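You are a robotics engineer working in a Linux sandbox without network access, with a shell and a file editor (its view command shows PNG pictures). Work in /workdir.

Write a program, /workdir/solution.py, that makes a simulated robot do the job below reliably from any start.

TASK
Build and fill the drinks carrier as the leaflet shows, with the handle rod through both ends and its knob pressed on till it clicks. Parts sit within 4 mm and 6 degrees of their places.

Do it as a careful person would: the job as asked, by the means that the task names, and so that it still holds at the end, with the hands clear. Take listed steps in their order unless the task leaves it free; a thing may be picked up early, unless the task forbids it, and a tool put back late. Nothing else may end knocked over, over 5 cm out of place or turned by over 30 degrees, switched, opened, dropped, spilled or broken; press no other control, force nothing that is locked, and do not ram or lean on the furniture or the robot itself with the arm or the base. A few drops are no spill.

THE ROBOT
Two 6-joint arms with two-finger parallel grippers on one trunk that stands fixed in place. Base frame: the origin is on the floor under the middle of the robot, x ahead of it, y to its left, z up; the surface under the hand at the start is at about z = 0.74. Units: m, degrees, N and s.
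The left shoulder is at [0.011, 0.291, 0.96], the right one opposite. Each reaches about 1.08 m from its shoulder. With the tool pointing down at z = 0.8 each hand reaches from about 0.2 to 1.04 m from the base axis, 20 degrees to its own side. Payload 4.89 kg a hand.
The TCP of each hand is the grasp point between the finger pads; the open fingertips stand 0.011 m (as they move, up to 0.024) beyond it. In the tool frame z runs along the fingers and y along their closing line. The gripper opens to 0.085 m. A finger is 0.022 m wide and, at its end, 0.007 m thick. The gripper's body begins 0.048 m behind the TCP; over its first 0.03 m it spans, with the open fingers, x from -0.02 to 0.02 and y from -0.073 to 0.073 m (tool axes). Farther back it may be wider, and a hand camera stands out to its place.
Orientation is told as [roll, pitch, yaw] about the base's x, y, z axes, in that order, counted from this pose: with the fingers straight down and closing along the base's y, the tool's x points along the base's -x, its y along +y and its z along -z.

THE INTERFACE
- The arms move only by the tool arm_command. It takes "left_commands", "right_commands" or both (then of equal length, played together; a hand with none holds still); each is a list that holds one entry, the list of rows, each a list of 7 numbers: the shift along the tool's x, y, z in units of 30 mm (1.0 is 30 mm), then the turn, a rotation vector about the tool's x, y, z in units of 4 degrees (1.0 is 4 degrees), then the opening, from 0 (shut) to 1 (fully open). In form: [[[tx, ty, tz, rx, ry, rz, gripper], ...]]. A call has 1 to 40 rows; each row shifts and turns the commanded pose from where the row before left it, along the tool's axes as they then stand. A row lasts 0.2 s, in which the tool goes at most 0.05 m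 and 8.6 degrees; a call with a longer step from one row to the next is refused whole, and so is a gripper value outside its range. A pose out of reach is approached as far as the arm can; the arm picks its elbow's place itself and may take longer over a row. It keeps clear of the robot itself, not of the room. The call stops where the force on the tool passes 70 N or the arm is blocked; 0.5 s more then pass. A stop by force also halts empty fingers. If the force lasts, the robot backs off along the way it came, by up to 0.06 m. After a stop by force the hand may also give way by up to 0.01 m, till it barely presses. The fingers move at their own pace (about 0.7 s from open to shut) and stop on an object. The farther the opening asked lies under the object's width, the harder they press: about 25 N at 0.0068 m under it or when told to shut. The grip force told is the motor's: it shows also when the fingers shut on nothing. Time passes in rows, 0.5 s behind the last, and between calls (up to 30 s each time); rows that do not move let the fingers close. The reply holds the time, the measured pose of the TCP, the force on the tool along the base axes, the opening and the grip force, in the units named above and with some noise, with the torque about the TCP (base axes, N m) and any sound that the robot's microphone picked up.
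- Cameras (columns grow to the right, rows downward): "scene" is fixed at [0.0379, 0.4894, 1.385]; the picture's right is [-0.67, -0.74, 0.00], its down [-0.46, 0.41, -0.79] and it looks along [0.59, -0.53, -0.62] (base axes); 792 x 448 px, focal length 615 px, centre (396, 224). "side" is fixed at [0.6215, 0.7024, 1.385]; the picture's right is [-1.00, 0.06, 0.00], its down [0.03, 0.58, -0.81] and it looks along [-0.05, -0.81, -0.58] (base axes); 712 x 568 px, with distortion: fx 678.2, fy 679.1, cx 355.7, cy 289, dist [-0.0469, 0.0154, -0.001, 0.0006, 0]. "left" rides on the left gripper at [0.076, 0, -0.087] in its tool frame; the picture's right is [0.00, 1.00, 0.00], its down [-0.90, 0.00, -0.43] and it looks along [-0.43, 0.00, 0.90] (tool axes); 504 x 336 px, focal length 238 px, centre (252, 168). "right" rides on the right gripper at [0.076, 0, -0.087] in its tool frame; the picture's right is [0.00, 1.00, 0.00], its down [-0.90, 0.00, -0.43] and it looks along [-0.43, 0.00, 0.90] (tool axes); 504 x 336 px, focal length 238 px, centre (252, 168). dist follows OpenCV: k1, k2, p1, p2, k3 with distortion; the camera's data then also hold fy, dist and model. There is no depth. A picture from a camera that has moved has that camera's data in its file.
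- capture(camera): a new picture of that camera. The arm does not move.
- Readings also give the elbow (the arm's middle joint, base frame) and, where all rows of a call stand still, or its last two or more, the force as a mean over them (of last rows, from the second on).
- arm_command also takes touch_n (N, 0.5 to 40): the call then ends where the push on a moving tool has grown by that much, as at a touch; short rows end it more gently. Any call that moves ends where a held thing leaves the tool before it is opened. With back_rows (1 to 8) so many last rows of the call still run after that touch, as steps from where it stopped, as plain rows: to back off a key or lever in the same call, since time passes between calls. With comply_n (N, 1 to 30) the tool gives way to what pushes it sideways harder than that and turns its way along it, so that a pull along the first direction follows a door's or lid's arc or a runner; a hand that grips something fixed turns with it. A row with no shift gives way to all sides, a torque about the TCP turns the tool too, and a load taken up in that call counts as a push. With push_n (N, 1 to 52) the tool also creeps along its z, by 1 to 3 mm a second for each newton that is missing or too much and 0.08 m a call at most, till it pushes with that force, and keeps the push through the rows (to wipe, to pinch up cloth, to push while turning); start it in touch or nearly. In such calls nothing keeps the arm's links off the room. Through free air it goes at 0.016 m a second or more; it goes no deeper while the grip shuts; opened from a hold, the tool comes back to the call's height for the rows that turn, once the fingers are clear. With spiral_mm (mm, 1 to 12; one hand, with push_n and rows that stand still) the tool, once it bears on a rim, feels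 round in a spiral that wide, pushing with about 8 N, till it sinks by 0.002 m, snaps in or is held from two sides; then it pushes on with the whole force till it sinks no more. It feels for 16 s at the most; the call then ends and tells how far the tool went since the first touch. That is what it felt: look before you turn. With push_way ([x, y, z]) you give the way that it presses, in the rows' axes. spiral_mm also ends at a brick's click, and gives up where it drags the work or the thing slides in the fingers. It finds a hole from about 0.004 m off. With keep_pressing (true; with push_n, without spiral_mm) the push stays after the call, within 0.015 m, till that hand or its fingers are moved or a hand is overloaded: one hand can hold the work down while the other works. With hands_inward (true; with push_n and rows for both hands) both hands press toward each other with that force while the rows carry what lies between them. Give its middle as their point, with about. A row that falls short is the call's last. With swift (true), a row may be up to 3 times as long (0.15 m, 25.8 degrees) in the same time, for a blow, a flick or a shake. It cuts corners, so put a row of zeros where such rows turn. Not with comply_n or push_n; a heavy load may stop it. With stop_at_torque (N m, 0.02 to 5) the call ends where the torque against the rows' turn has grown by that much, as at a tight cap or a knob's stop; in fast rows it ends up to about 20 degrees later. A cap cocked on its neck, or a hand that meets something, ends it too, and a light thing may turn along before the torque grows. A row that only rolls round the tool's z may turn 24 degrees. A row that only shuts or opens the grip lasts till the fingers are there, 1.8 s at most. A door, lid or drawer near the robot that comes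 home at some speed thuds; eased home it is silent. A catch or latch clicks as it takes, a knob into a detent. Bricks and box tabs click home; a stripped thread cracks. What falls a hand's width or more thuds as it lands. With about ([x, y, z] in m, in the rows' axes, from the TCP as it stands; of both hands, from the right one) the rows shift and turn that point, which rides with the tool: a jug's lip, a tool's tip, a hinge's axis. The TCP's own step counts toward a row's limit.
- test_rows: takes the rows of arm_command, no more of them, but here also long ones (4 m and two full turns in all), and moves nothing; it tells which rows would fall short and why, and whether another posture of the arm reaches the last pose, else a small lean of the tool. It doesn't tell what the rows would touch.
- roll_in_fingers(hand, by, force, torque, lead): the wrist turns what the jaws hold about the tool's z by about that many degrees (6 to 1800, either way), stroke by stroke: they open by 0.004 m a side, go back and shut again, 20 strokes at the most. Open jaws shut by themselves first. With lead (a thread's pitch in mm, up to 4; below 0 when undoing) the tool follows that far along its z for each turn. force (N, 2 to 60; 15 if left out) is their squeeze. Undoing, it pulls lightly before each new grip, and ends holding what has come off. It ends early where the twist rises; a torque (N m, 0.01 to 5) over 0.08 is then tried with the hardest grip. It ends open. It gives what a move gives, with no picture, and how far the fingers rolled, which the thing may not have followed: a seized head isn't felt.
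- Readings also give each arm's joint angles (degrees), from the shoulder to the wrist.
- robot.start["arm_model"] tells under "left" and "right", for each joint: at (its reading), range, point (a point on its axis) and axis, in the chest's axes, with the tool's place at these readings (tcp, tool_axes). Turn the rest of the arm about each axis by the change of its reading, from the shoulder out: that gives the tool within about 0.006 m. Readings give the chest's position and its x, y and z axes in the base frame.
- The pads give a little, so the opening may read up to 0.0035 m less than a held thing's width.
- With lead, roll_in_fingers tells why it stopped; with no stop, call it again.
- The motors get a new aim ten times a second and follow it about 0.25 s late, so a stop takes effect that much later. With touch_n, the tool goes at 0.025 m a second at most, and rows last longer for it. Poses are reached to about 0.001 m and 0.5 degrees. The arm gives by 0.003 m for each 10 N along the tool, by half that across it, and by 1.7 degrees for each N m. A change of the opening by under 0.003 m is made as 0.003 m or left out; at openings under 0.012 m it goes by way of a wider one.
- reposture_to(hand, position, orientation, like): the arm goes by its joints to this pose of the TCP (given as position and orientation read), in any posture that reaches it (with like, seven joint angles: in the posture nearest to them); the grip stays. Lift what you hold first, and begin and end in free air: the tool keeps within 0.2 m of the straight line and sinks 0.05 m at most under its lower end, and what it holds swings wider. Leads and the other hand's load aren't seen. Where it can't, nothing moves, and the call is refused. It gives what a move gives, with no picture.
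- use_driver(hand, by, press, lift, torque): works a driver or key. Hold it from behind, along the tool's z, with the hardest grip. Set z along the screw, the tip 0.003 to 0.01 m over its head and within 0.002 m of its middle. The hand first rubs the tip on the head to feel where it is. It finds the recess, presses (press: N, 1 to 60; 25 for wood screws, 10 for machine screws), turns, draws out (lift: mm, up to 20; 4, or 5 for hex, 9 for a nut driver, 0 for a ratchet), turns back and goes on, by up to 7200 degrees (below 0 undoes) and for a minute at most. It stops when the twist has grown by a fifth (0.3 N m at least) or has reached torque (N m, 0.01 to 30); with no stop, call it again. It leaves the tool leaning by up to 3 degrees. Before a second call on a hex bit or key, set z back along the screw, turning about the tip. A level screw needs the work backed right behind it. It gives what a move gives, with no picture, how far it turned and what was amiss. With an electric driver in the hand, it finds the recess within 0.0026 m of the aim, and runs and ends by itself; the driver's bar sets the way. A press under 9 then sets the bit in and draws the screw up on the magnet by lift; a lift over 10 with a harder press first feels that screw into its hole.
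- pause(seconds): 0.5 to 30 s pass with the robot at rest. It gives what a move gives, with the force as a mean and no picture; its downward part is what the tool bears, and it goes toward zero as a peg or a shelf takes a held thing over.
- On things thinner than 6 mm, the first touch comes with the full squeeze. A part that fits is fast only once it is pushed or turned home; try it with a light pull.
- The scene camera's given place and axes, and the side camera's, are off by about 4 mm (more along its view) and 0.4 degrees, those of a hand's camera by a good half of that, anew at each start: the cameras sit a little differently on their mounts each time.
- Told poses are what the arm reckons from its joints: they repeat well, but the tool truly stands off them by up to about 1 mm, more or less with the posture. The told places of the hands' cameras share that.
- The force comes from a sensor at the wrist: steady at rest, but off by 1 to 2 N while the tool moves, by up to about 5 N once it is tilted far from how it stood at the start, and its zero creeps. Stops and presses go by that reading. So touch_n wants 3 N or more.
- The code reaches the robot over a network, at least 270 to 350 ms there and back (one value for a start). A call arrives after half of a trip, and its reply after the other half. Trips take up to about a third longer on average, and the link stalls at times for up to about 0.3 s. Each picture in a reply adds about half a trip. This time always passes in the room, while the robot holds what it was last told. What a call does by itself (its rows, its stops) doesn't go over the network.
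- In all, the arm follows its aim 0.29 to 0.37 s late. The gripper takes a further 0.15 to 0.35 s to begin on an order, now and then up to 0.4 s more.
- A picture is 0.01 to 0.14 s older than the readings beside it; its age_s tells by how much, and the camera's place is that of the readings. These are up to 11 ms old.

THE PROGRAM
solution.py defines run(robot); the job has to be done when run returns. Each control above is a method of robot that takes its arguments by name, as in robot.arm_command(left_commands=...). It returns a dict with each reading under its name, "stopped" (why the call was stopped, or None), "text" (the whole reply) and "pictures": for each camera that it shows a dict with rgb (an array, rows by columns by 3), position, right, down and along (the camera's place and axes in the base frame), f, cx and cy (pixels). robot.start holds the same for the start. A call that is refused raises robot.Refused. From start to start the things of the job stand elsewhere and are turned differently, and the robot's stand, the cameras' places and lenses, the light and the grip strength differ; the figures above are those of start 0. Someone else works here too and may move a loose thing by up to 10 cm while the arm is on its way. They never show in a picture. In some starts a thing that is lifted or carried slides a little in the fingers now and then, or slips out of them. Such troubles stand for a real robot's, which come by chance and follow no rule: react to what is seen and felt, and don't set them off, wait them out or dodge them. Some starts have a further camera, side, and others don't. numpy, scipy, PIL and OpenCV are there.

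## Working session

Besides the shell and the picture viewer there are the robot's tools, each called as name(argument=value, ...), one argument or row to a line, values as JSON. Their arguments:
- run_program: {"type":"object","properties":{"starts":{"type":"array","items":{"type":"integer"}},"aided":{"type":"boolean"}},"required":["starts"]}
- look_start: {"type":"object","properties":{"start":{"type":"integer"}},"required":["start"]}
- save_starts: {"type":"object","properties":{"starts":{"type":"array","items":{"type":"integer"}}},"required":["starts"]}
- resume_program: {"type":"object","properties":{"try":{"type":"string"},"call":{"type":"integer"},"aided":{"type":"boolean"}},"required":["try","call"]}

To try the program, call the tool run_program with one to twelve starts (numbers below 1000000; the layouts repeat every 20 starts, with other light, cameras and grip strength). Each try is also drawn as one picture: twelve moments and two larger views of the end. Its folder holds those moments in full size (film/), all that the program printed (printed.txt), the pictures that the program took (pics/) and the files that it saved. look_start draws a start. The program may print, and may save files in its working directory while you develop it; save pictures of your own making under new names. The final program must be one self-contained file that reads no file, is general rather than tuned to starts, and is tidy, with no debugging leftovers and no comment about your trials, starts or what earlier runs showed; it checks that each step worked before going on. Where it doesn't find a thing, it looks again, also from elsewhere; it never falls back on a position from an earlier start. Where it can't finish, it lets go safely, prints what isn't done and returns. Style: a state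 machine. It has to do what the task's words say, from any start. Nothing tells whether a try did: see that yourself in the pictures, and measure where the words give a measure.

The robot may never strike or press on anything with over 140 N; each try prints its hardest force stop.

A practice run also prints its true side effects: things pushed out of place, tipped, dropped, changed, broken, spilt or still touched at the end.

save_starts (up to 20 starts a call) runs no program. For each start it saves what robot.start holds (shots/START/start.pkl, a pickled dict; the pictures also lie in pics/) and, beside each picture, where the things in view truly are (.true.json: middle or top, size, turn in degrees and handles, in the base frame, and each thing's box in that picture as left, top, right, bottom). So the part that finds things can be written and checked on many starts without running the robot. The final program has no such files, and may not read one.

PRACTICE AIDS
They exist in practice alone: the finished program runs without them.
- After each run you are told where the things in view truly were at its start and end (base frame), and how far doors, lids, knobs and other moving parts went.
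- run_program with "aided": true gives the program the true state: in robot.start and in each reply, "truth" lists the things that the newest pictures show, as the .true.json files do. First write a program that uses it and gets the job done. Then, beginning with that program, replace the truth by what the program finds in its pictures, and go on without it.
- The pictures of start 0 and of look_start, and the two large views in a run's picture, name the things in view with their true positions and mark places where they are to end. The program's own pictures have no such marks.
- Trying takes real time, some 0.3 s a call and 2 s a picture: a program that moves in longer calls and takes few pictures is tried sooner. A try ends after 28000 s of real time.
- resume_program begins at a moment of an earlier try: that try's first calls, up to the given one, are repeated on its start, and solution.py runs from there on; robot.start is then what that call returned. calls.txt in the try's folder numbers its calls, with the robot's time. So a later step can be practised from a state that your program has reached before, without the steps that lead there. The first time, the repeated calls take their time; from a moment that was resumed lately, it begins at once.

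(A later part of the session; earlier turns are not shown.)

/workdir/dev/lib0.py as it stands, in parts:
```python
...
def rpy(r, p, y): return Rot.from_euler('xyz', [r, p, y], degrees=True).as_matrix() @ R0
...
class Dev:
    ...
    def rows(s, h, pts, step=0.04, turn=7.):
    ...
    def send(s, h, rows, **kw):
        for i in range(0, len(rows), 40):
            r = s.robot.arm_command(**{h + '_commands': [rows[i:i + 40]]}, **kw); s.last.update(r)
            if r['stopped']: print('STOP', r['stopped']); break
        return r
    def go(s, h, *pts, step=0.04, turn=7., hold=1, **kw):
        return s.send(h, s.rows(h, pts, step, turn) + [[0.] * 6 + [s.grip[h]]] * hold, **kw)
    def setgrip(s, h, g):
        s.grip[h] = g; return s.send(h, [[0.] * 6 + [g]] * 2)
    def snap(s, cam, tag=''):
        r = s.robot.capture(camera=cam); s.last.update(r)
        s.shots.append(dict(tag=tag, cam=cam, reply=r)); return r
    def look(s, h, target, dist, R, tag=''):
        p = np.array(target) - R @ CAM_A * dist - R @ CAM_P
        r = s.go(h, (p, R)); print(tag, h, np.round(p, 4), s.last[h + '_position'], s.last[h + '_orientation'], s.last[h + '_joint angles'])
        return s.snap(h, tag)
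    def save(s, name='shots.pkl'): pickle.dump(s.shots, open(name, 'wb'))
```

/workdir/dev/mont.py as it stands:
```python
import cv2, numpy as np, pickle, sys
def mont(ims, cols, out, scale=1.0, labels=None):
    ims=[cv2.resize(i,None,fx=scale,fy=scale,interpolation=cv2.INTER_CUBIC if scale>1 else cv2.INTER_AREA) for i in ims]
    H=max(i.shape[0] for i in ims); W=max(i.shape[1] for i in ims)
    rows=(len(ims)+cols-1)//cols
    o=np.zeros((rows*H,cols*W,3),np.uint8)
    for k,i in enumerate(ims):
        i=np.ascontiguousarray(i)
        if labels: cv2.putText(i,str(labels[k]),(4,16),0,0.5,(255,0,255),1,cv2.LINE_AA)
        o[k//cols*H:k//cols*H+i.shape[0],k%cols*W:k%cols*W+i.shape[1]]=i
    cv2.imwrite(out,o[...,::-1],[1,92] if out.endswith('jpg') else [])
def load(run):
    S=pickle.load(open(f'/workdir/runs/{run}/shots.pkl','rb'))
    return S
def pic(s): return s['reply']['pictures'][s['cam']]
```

View /workdir/tmp/a.jpg

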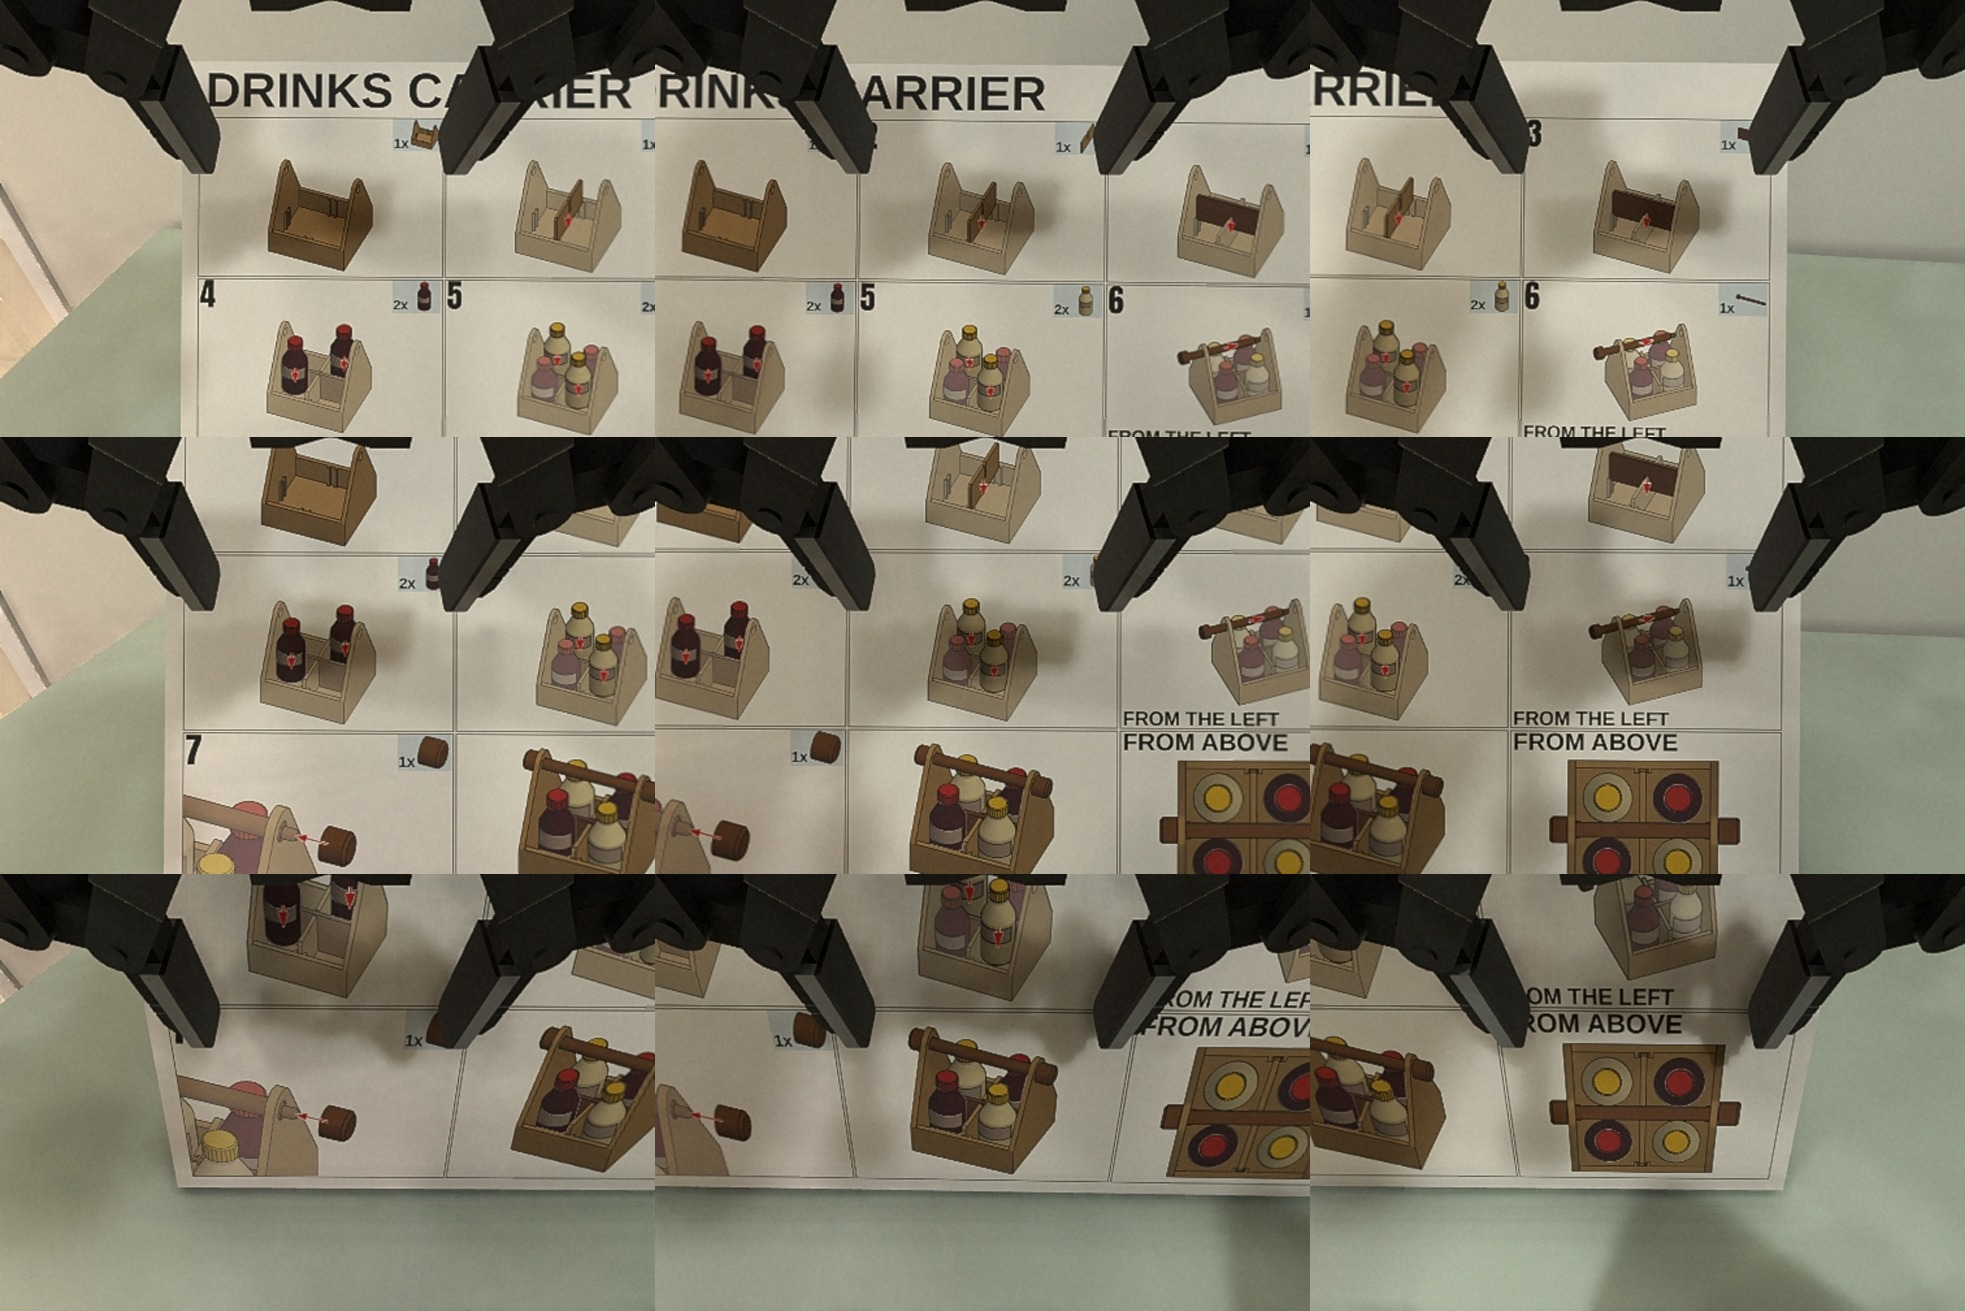

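View /workdir/tmp/b.jpg

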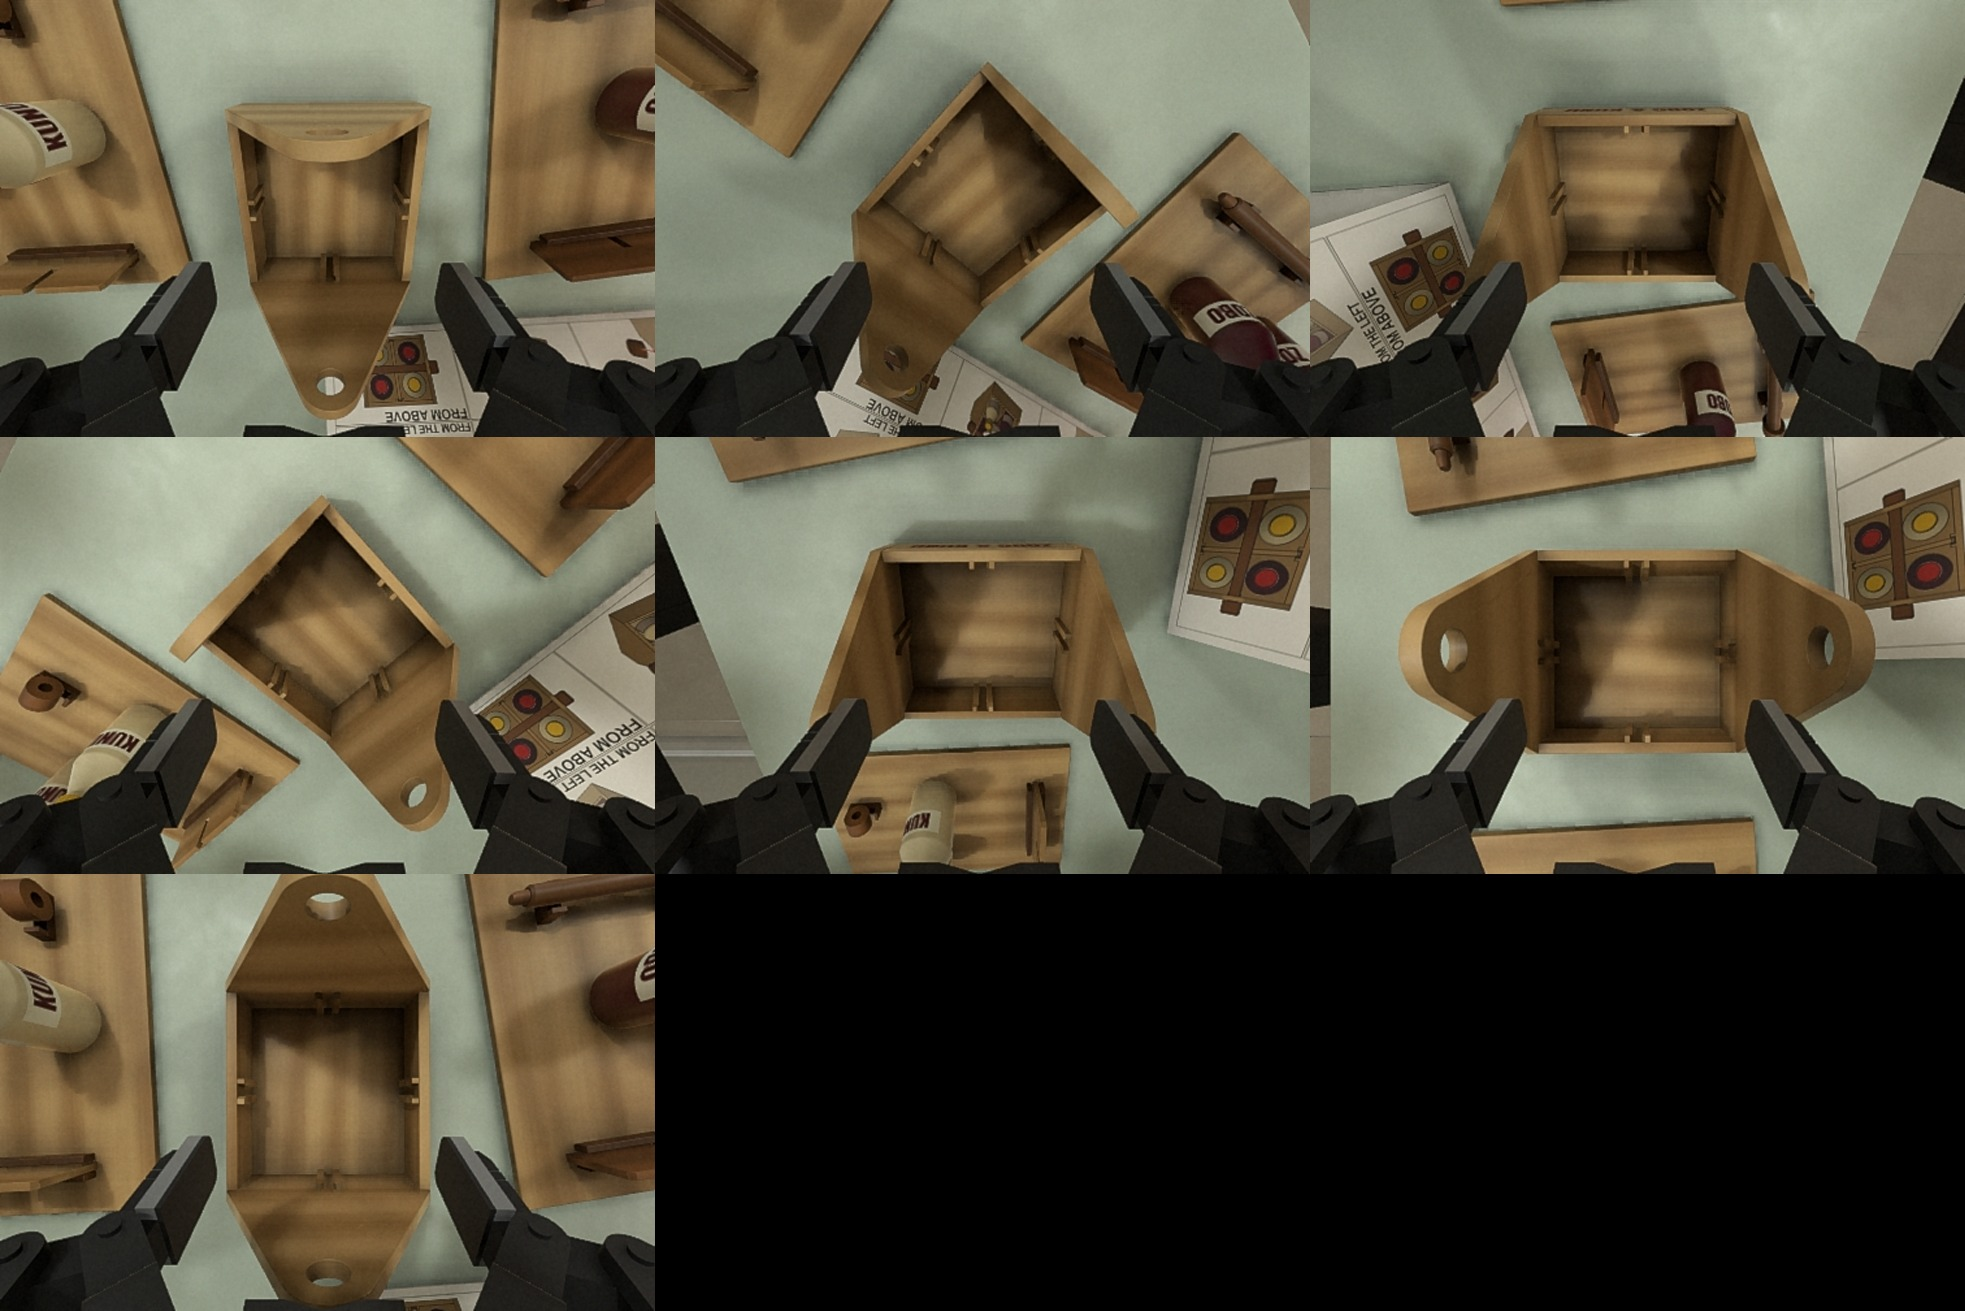

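View /workdir/tmp/c.jpg

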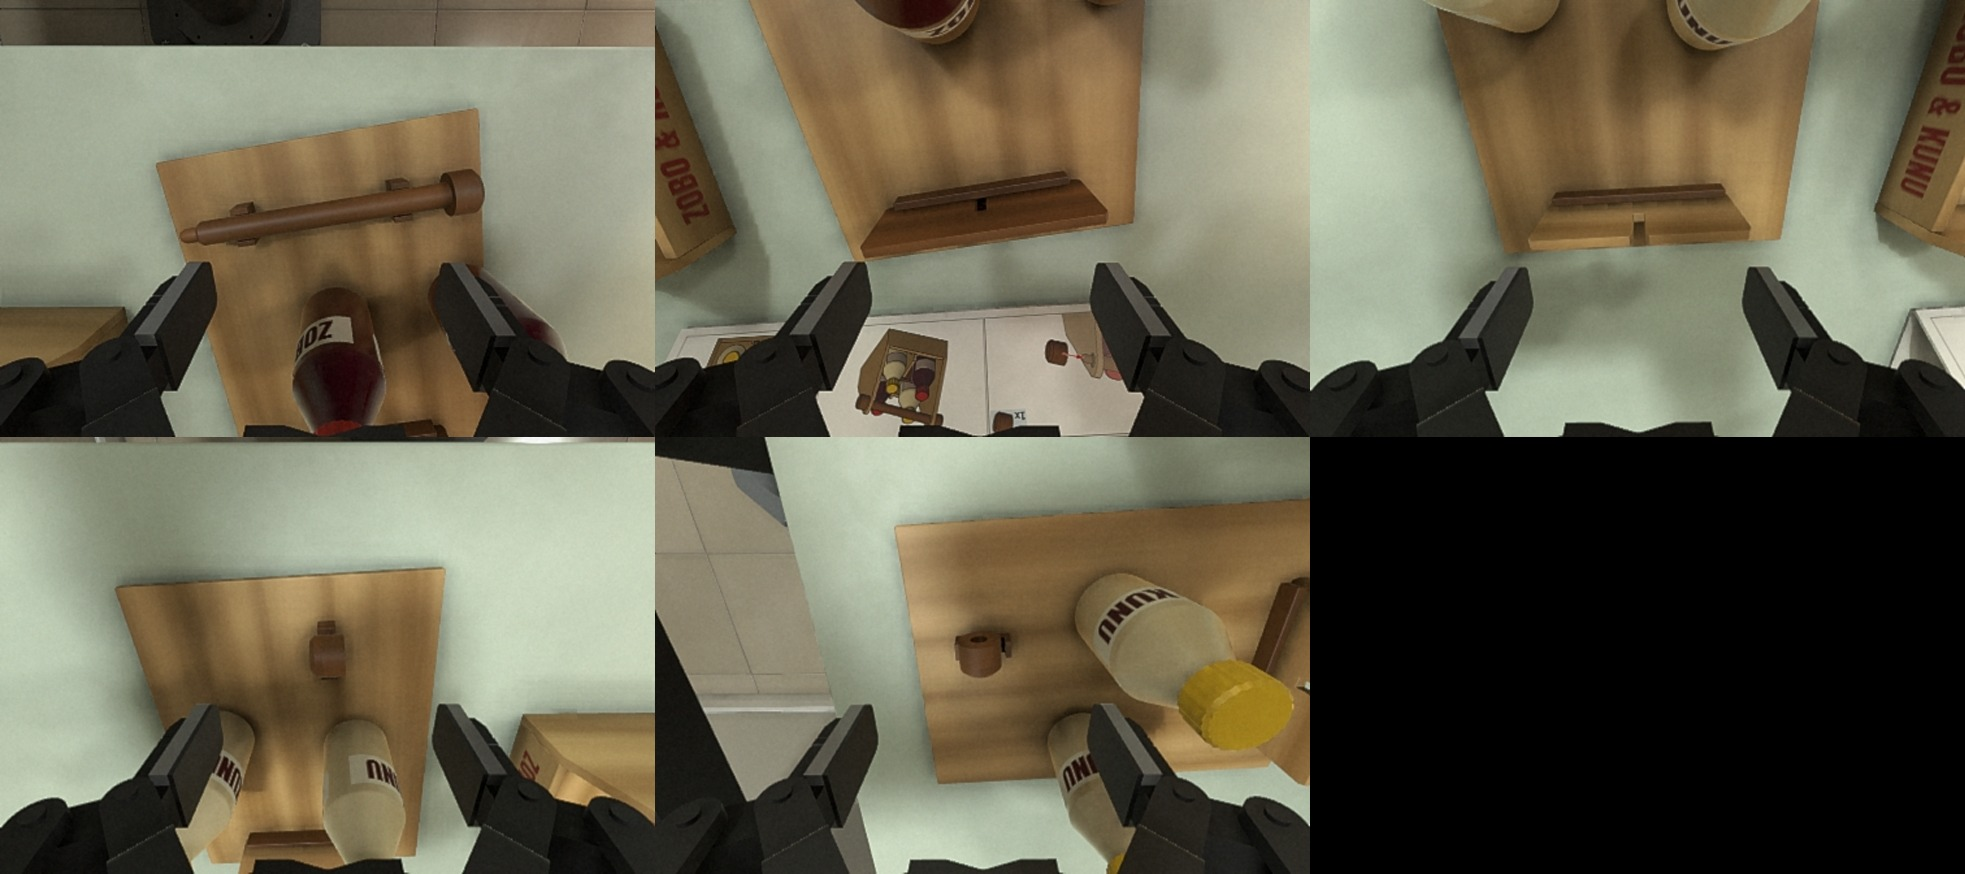

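```bash
cd /workdir; python3 -c "
import sys; sys.path.insert(0,'dev')
from mont import *
S=load('002_start8')
def g(i,gam=0.7): return (255*(pic(S[i])['rgb']/255.)**gam).astype(np.uint8)
mont([g(15)[70:260,50:450]],1,'tmp/a.png',4)
mont([g(17)[115:200,130:380],g(18)[120:205,130:380],g(19)[120:205,130:380],np.hstack([g(20)[120:205,200:300],g(21)[120:205,200:300],g(13)[150:235,15:65]])],1,'tmp/b.jpg',5)
"
```

```text
(no output)
```

View /workdir/tmp/a.png

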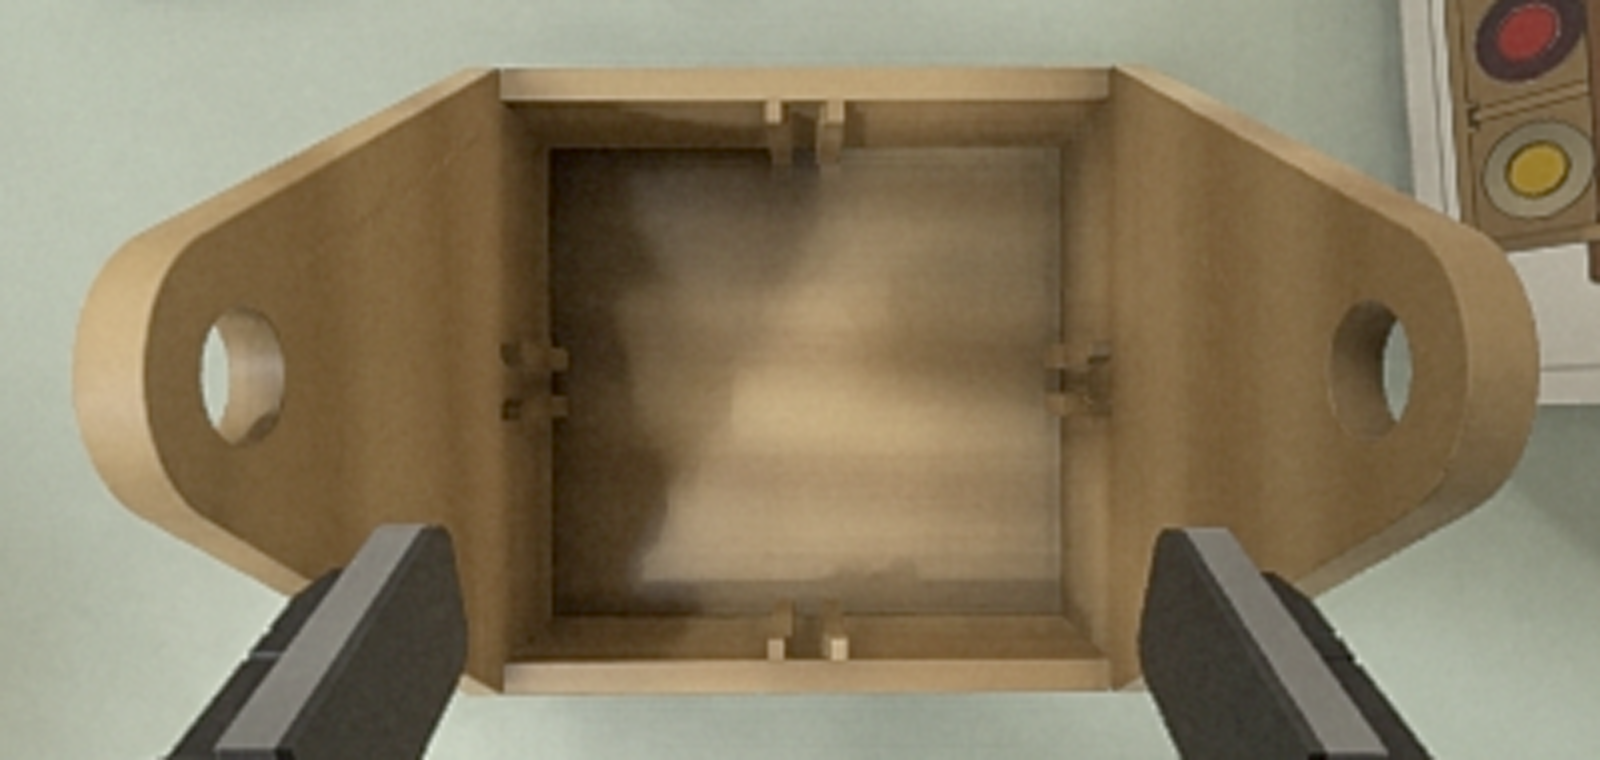

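View /workdir/tmp/b.jpg

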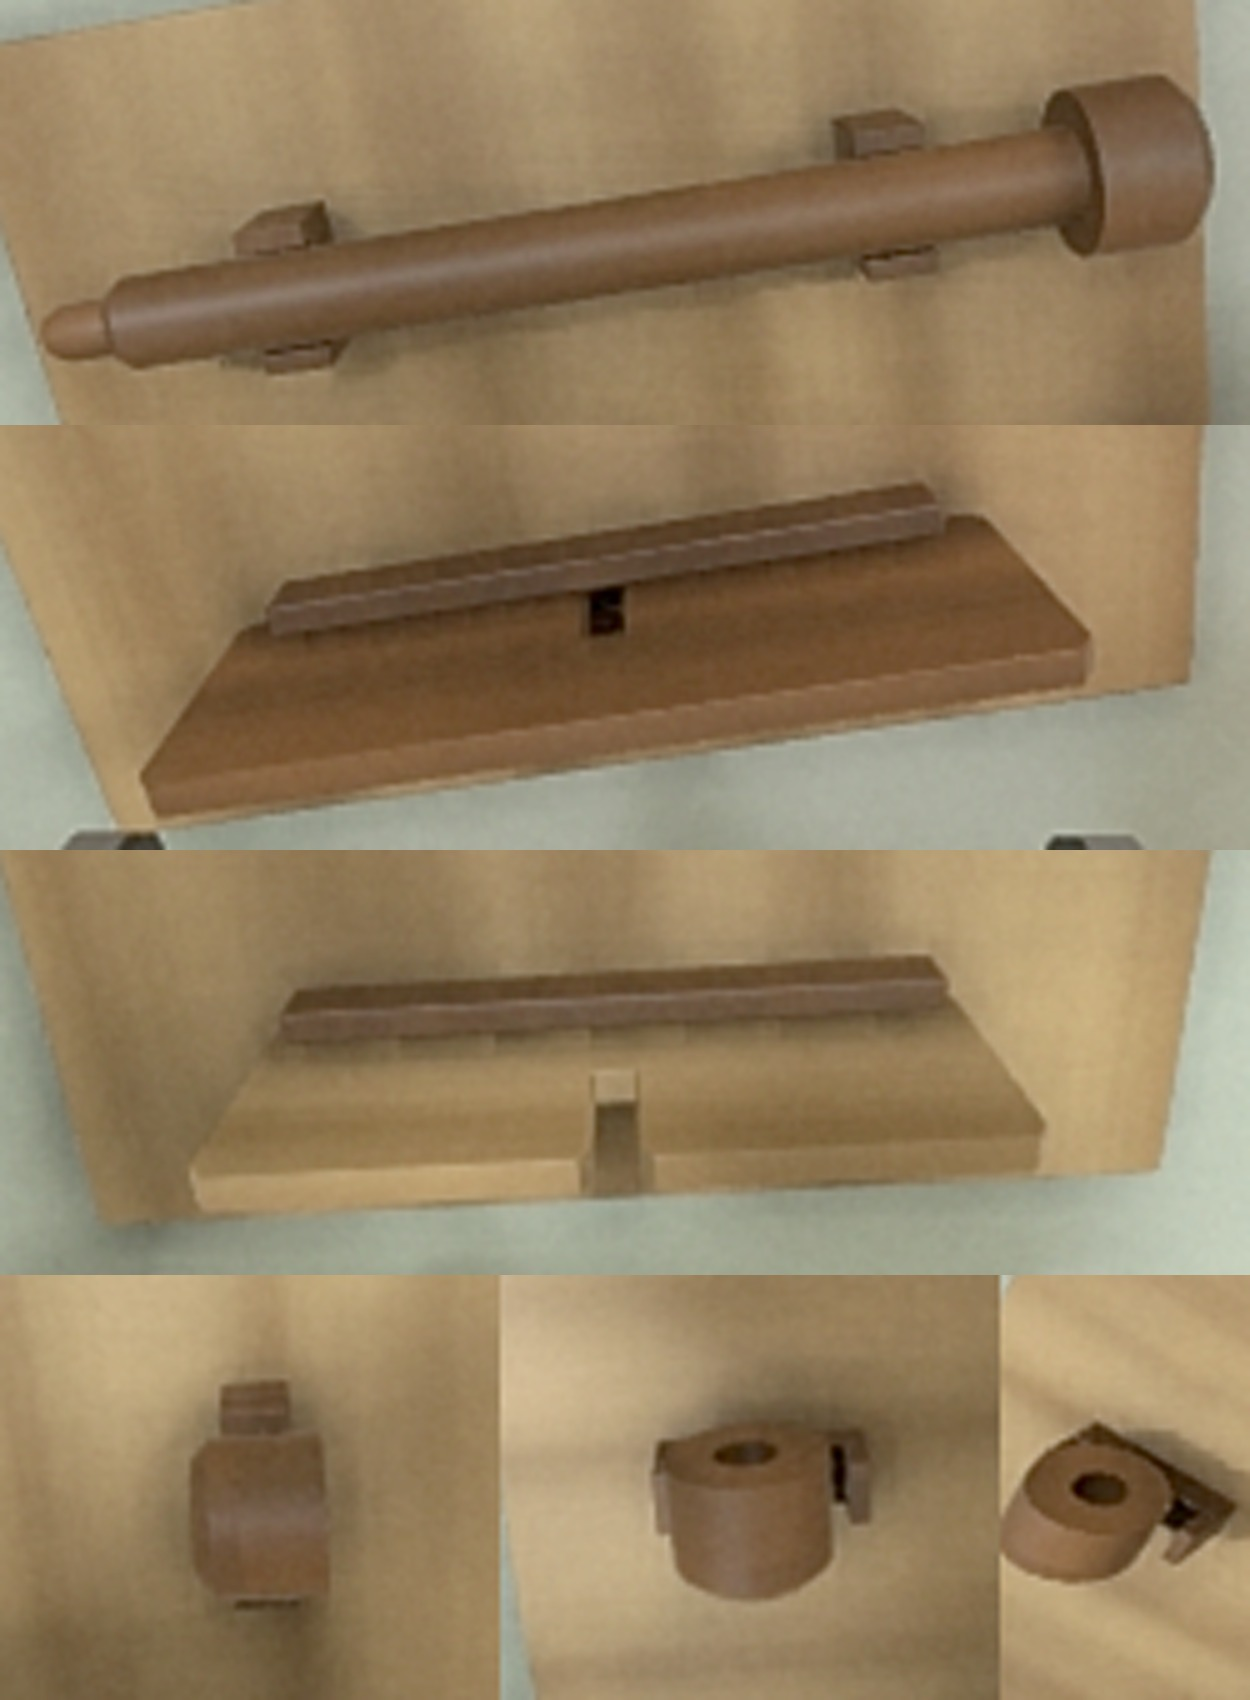

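```bash
cd /workdir; cat dev/lib0.py > solution.py; cat >> solution.py <<'EOF'
def run(robot):
    d = Dev(robot)
    T = {t['name']: t for t in robot.start['truth']}
    def show(h, tag=''):
        L = d.last; print(tag, L['time'], L[h+'_position'], L[h+'_orientation'], L[h+'_ft_force'], L[h+'_wrist_torque'], L[h+'_finger_gap'], L[h+'_gripper_force'], L['stopped'])
    # tracking
    for tgt in ([0.5, 0.2, 1.1], [0.45, 0.3, 1.05], [0.55, 0.25, 1.08]):
        d.go('left', (tgt, rpy(0, 0, 0)), hold=0); show('left', 'go')
        for k in range(2):
            d.send('left', [[0.]*6 + [1.]]); show('left', 'still')
        d.last.update(robot.pause(seconds=1)); show('left', 'pause')
        for k in range(3):
            d.go('left', (tgt, rpy(0, 0, 0)), hold=0); show('left', 'corr')
    # the left gripper seen by the right camera
    d.go('left', ([0.5, 0.1, 0.98], rpy(0, 0, 0)))
    d.go('right', ([0.5, -0.3, 1.05], rpy(0, 0, 0)))
    Rr = Rot.from_euler('x', 60, degrees=True).as_matrix() @ rpy(0, 0, 90)
    print(robot.test_rows(right_commands=[d.rows('right', [([0.5, -0.1, 1.05], Rr)])]))
    d.look('right', [0.5, 0.1, 1.05], 0.27, Rr, 'gripper')
    d.setgrip('left', 0.07); show('left', 'grip'); d.snap('right', 'gripper'); d.snap('left', 'fingers')
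    d.go('left', ([0.5, 0.1, 0.98], rpy(0, 0, 90))); d.snap('right', 'gripper')
    d.setgrip('left', 0.33); show('left', 'grip'); d.snap('right', 'gripper'); d.snap('left', 'fingers')
    d.setgrip('left', 1.0); show('left', 'grip'); d.snap('right', 'gripper')
    d.go('right', ([0.5, -0.35, 1.05], rpy(0, 0, 0)))
    d.go('left', ([0.5, 0.0, 1.05], rpy(0, 0, 0)))
    C = np.array(T['drinks carrier']['centre'])
    d.look('left', C + [-0.075, 0, 0.063], 0.17, rpy(0, -35, 0), 'hole')
    d.go('left', ([0.45, 0.0, 1.0], rpy(0, 0, 0)))
    d.look('left', C + [-0.075, 0, 0.063], 0.14, rpy(0, -15, 0), 'hole')
    d.go('left', ([0.45, 0.0, 1.05], rpy(0, 0, 0)))
    for yaw, pitch in ((0, 20), (90, 20), (90, -10), (45, 0), (-45, 0), (-90, -10), (-90, 20)):
        d.look('left', C, 0.25, rpy(0, pitch, yaw), 'carrier')
    d.go('left', ([0.4, 0.2, 1.0], rpy(0, 0, 0)))
    rod = np.array(T['handle rod']['centre']); u = np.array([-np.sin(np.radians(9)), np.cos(np.radians(9)), 0])
    d.look('left', rod - 0.07 * u, 0.135, rpy(0, 0, 9), 'rod')
    d.look('left', rod + 0.06 * u, 0.15, rpy(0, -10, 9), 'rod')
    d.go('left', ([0.35, 0.2, 0.95], rpy(0, 0, 0)))
    d.look('left', rod, 0.22, rpy(0, -25, 9), 'rod')
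    d.go('left', ([0.45, 0.25, 1.0], rpy(0, 0, 0)))
    d.look('left', T['long divider']['centre'], 0.16, rpy(0, 0, 9), 'long')
    d.go('left', ([0.55, 0.25, 1.0], rpy(0, 0, 0)))
    d.look('left', T['long divider']['centre'], 0.2, rpy(0, 0, 90), 'long')
    d.go('left', ([0.5, 0.35, 1.1], rpy(0, 0, 0)))
    d.go('right', ([0.58, -0.25, 1.0], rpy(0, 0, 0)))
    d.look('right', T['short divider']['centre'], 0.16, rpy(0, 0, 3), 'short')
    d.go('right', ([0.6, -0.25, 0.95], rpy(0, 0, 0)))
    d.look('right', T['short divider']['centre'], 0.2, rpy(0, 0, 90), 'short')
    d.go('right', ([0.62, -0.25, 0.95], rpy(0, 0, 170)))
    d.look('right', T['short divider']['centre'], 0.18, rpy(0, -30, 170), 'short')
    d.go('right', ([0.6, -0.25, 1.0], rpy(0, 0, 90)), ([0.39, -0.23, 1.0], rpy(0, 0, 0)))
    K = T['end knob']['centre']
    d.look('right', K, 0.135, rpy(0, 0, 0), 'knob')
    d.look('right', K, 0.2, rpy(0, -30, 0), 'knob')
    d.go('right', ([0.39, -0.22, 0.93], rpy(0, 0, -90)))
    d.look('right', K, 0.14, rpy(0, -30, -90), 'knob')
    d.go('right', ([0.39, -0.22, 0.95], rpy(0, 0, -90)), ([0.39, -0.22, 0.95], rpy(0, 0, 0)),([0.39, -0.23, 0.95], rpy(0, 0, 90)))
    d.look('right', K, 0.14, rpy(0, -20, 90), 'knob')
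    d.go('right', ([0.39, -0.23, 1.0], rpy(0, 0, 0)), ([0.45, -0.48, 1.0], rpy(0, 0, 0)))
    d.look('right', [0.478, -0.315, 0.81], 0.22, rpy(0, -35, 90), 'bottle')
    d.go('right', ([0.45, -0.48, 0.95], rpy(0, 0, 0)))
    for g in (0.0, 0.33, 0.6, 1.0):
        d.setgrip('right', g)
        d.go('right', ([0.45, -0.48, 0.775], rpy(0, 0, 0))); show('right', 'above')
        r = d.go('right', ([0.45, -0.48, 0.745], None), touch_n=4, hold=0); show('right', f'touch {g}')
        if g == 0: print(r['text'])
        d.send('right', [[0.]*6 + [g]]); show('right', 'still')
        d.go('right', ([0.45, -0.48, 0.79], rpy(0, 0, 0)))
    d.save()
EOF
```

```text
(no output)
```

run_program(
  starts=[8],
  aided=true,
)

```text
start 8: the program ran to its end; ended at 208 s after 117 calls; force stops 1, the hardest at 70 N; side effects: none; picture: runs/003_start8/film.png
truly, at the start (base frame, m): drinks carrier middle [0.544, 0.008, 0.824], turned 0.0 degrees; short divider middle [0.611, -0.247, 0.779], turned -87.0 degrees; long divider middle [0.588, 0.277, 0.779], turned -81.0 degrees; zobo bottle middle [0.447, 0.344, 0.81], turned 177.0 degrees; zobo bottle middle [0.466, 0.25, 0.81], turned -37.0 degrees; kunu bottle middle [0.487, -0.206, 0.81], turned -140.0 degrees; kunu bottle middle [0.478, -0.315, 0.81], turned 29.0 degrees; handle rod middle [0.38, 0.243, 0.771], turned 9.0 degrees; end knob middle [0.397, -0.229, 0.771], turned 4.0 degrees; handle board middle [0.48, 0.259, 0.754], turned -81.0 degrees; knob board middle [0.501, -0.254, 0.753], turned -87.0 degrees; carrier leaflet middle [0.798, 0.219, 0.873], turned -85.0 degrees
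truly, at the end (base frame, m): drinks carrier middle [0.544, 0.008, 0.824], turned 0.0 degrees; short divider middle [0.611, -0.247, 0.779], turned -87.0 degrees; long divider middle [0.588, 0.277, 0.779], turned -81.0 degrees; zobo bottle middle [0.447, 0.344, 0.81], turned 177.0 degrees; zobo bottle middle [0.466, 0.25, 0.81], turned -37.0 degrees; kunu bottle middle [0.487, -0.206, 0.81], turned -140.0 degrees; kunu bottle middle [0.478, -0.315, 0.81], turned 29.0 degrees; handle rod middle [0.38, 0.243, 0.771], turned 9.0 degrees; end knob middle [0.397, -0.229, 0.771], turned 4.0 degrees; knob board middle [0.501, -0.254, 0.753], turned -87.0 degrees; handle board middle [0.48, 0.259, 0.754], turned -81.0 degrees; carrier leaflet middle [0.798, 0.219, 0.873], turned -85.0 degrees
0.9, 157.2, 90.0, -28.3]
right_elbow: [0.1691, -0.4709, 1.368]
right joints allow a turn about the tool's z of: [200.0, -140.0]
chest position: [0.0002, 0.0001, 0.96]
chest axes: [[1.0, 0.0, -0.0001], [0.0, 1.0, 0.0], [0.0001, 0.0, 1.0]]
stops so far: 1, the hardest at 70 N
stopped in row 1 (right hand): the force on the tool passed its limit at 70 N (the readings are from after the stop); the commanded pose is now the measured one
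still 183.3 [0.4497, -0.4799, 0.7638] [0.0, 0.1, -0.3] [-0.2, 0.9, -0.5] [-0.14, -0.04, 0.01] 0.0 0.0 None
above 188.1 [0.4501, -0.4802, 0.7756] [0.0, 0.1, -0.3] [-0.6, 0.4, -0.2] [-0.07, -0.09, 0.01] 0.0281 0.2 None
STOP stopped in row 1 (right hand): the force on the tool changed by as much as was asked; the commanded pose now lies on the row's line, as far along as the tool got
touch 0.33 189.9 [0.4505, -0.4805, 0.7636] [0.1, 0.1, -0.3] [0.5, -0.1, 1.2] [0.0, -0.04, 0.0] 0.0281 0.1 stopped in row 1 (right hand): the force on the tool changed by as much as was asked; the commanded pose now lies on the row's line, as far along as the tool got
still 191.1 [0.4504, -0.4803, 0.7637] [0.0, 0.1, -0.3] [0.0, 0.0, 0.6] [-0.02, -0.04, 0.01] 0.0281 0.0 None
above 195.5 [0.4498, -0.4805, 0.7745] [-0.2, 0.1, -0.3] [-0.1, 0.8, 0.2] [-0.11, -0.02, 0.03] 0.0508 0.1 None
STOP stopped in row 1 (right hand): the force on the tool changed by as much as was asked; the commanded pose now lies on the row's line, as far along as the tool got
touch 0.6 197.3 [0.4497, -0.4809, 0.7608] [-0.1, 0.1, -0.3] [0.4, -0.2, 1.2] [-0.01, -0.05, 0.01] 0.0508 0.0 stopped in row 1 (right hand): the force on the tool changed by as much as was asked; the commanded pose now lies on the row's line, as far along as the tool got
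still 198.5 [0.4496, -0.4807, 0.7609] [-0.2, 0.0, -0.3] [-0.1, -0.1, 1.2] [-0.05, -0.06, 0.01] 0.0508 0.1 None
above 203.2 [0.4503, -0.4797, 0.7749] [-0.2, 0.1, 0.2] [-0.1, 0.7, 0.1] [-0.1, 0.0, 0.01] 0.0847 0.0 None
STOP stopped in row 1 (right hand): the force on the tool changed by as much as was asked; the commanded pose now lies on the row's line, as far along as the tool got
touch 1.0 205.5 [0.4499, -0.4799, 0.7509] [0.0, 0.1, 0.2] [0.1, 0.5, 0.6] [-0.09, 0.0, 0.03] 0.0853 0.1 stopped in row 1 (right hand): the force on the tool changed by as much as was asked; the commanded pose now lies on the row's line, as far along as the tool got
still 206.7 [0.4499, -0.4799, 0.751] [-0.1, 0.1, 0.2] [-0.3, 0.7, 0.8] [-0.09, 0.0, 0.04] 0.0853 0.3 None
```

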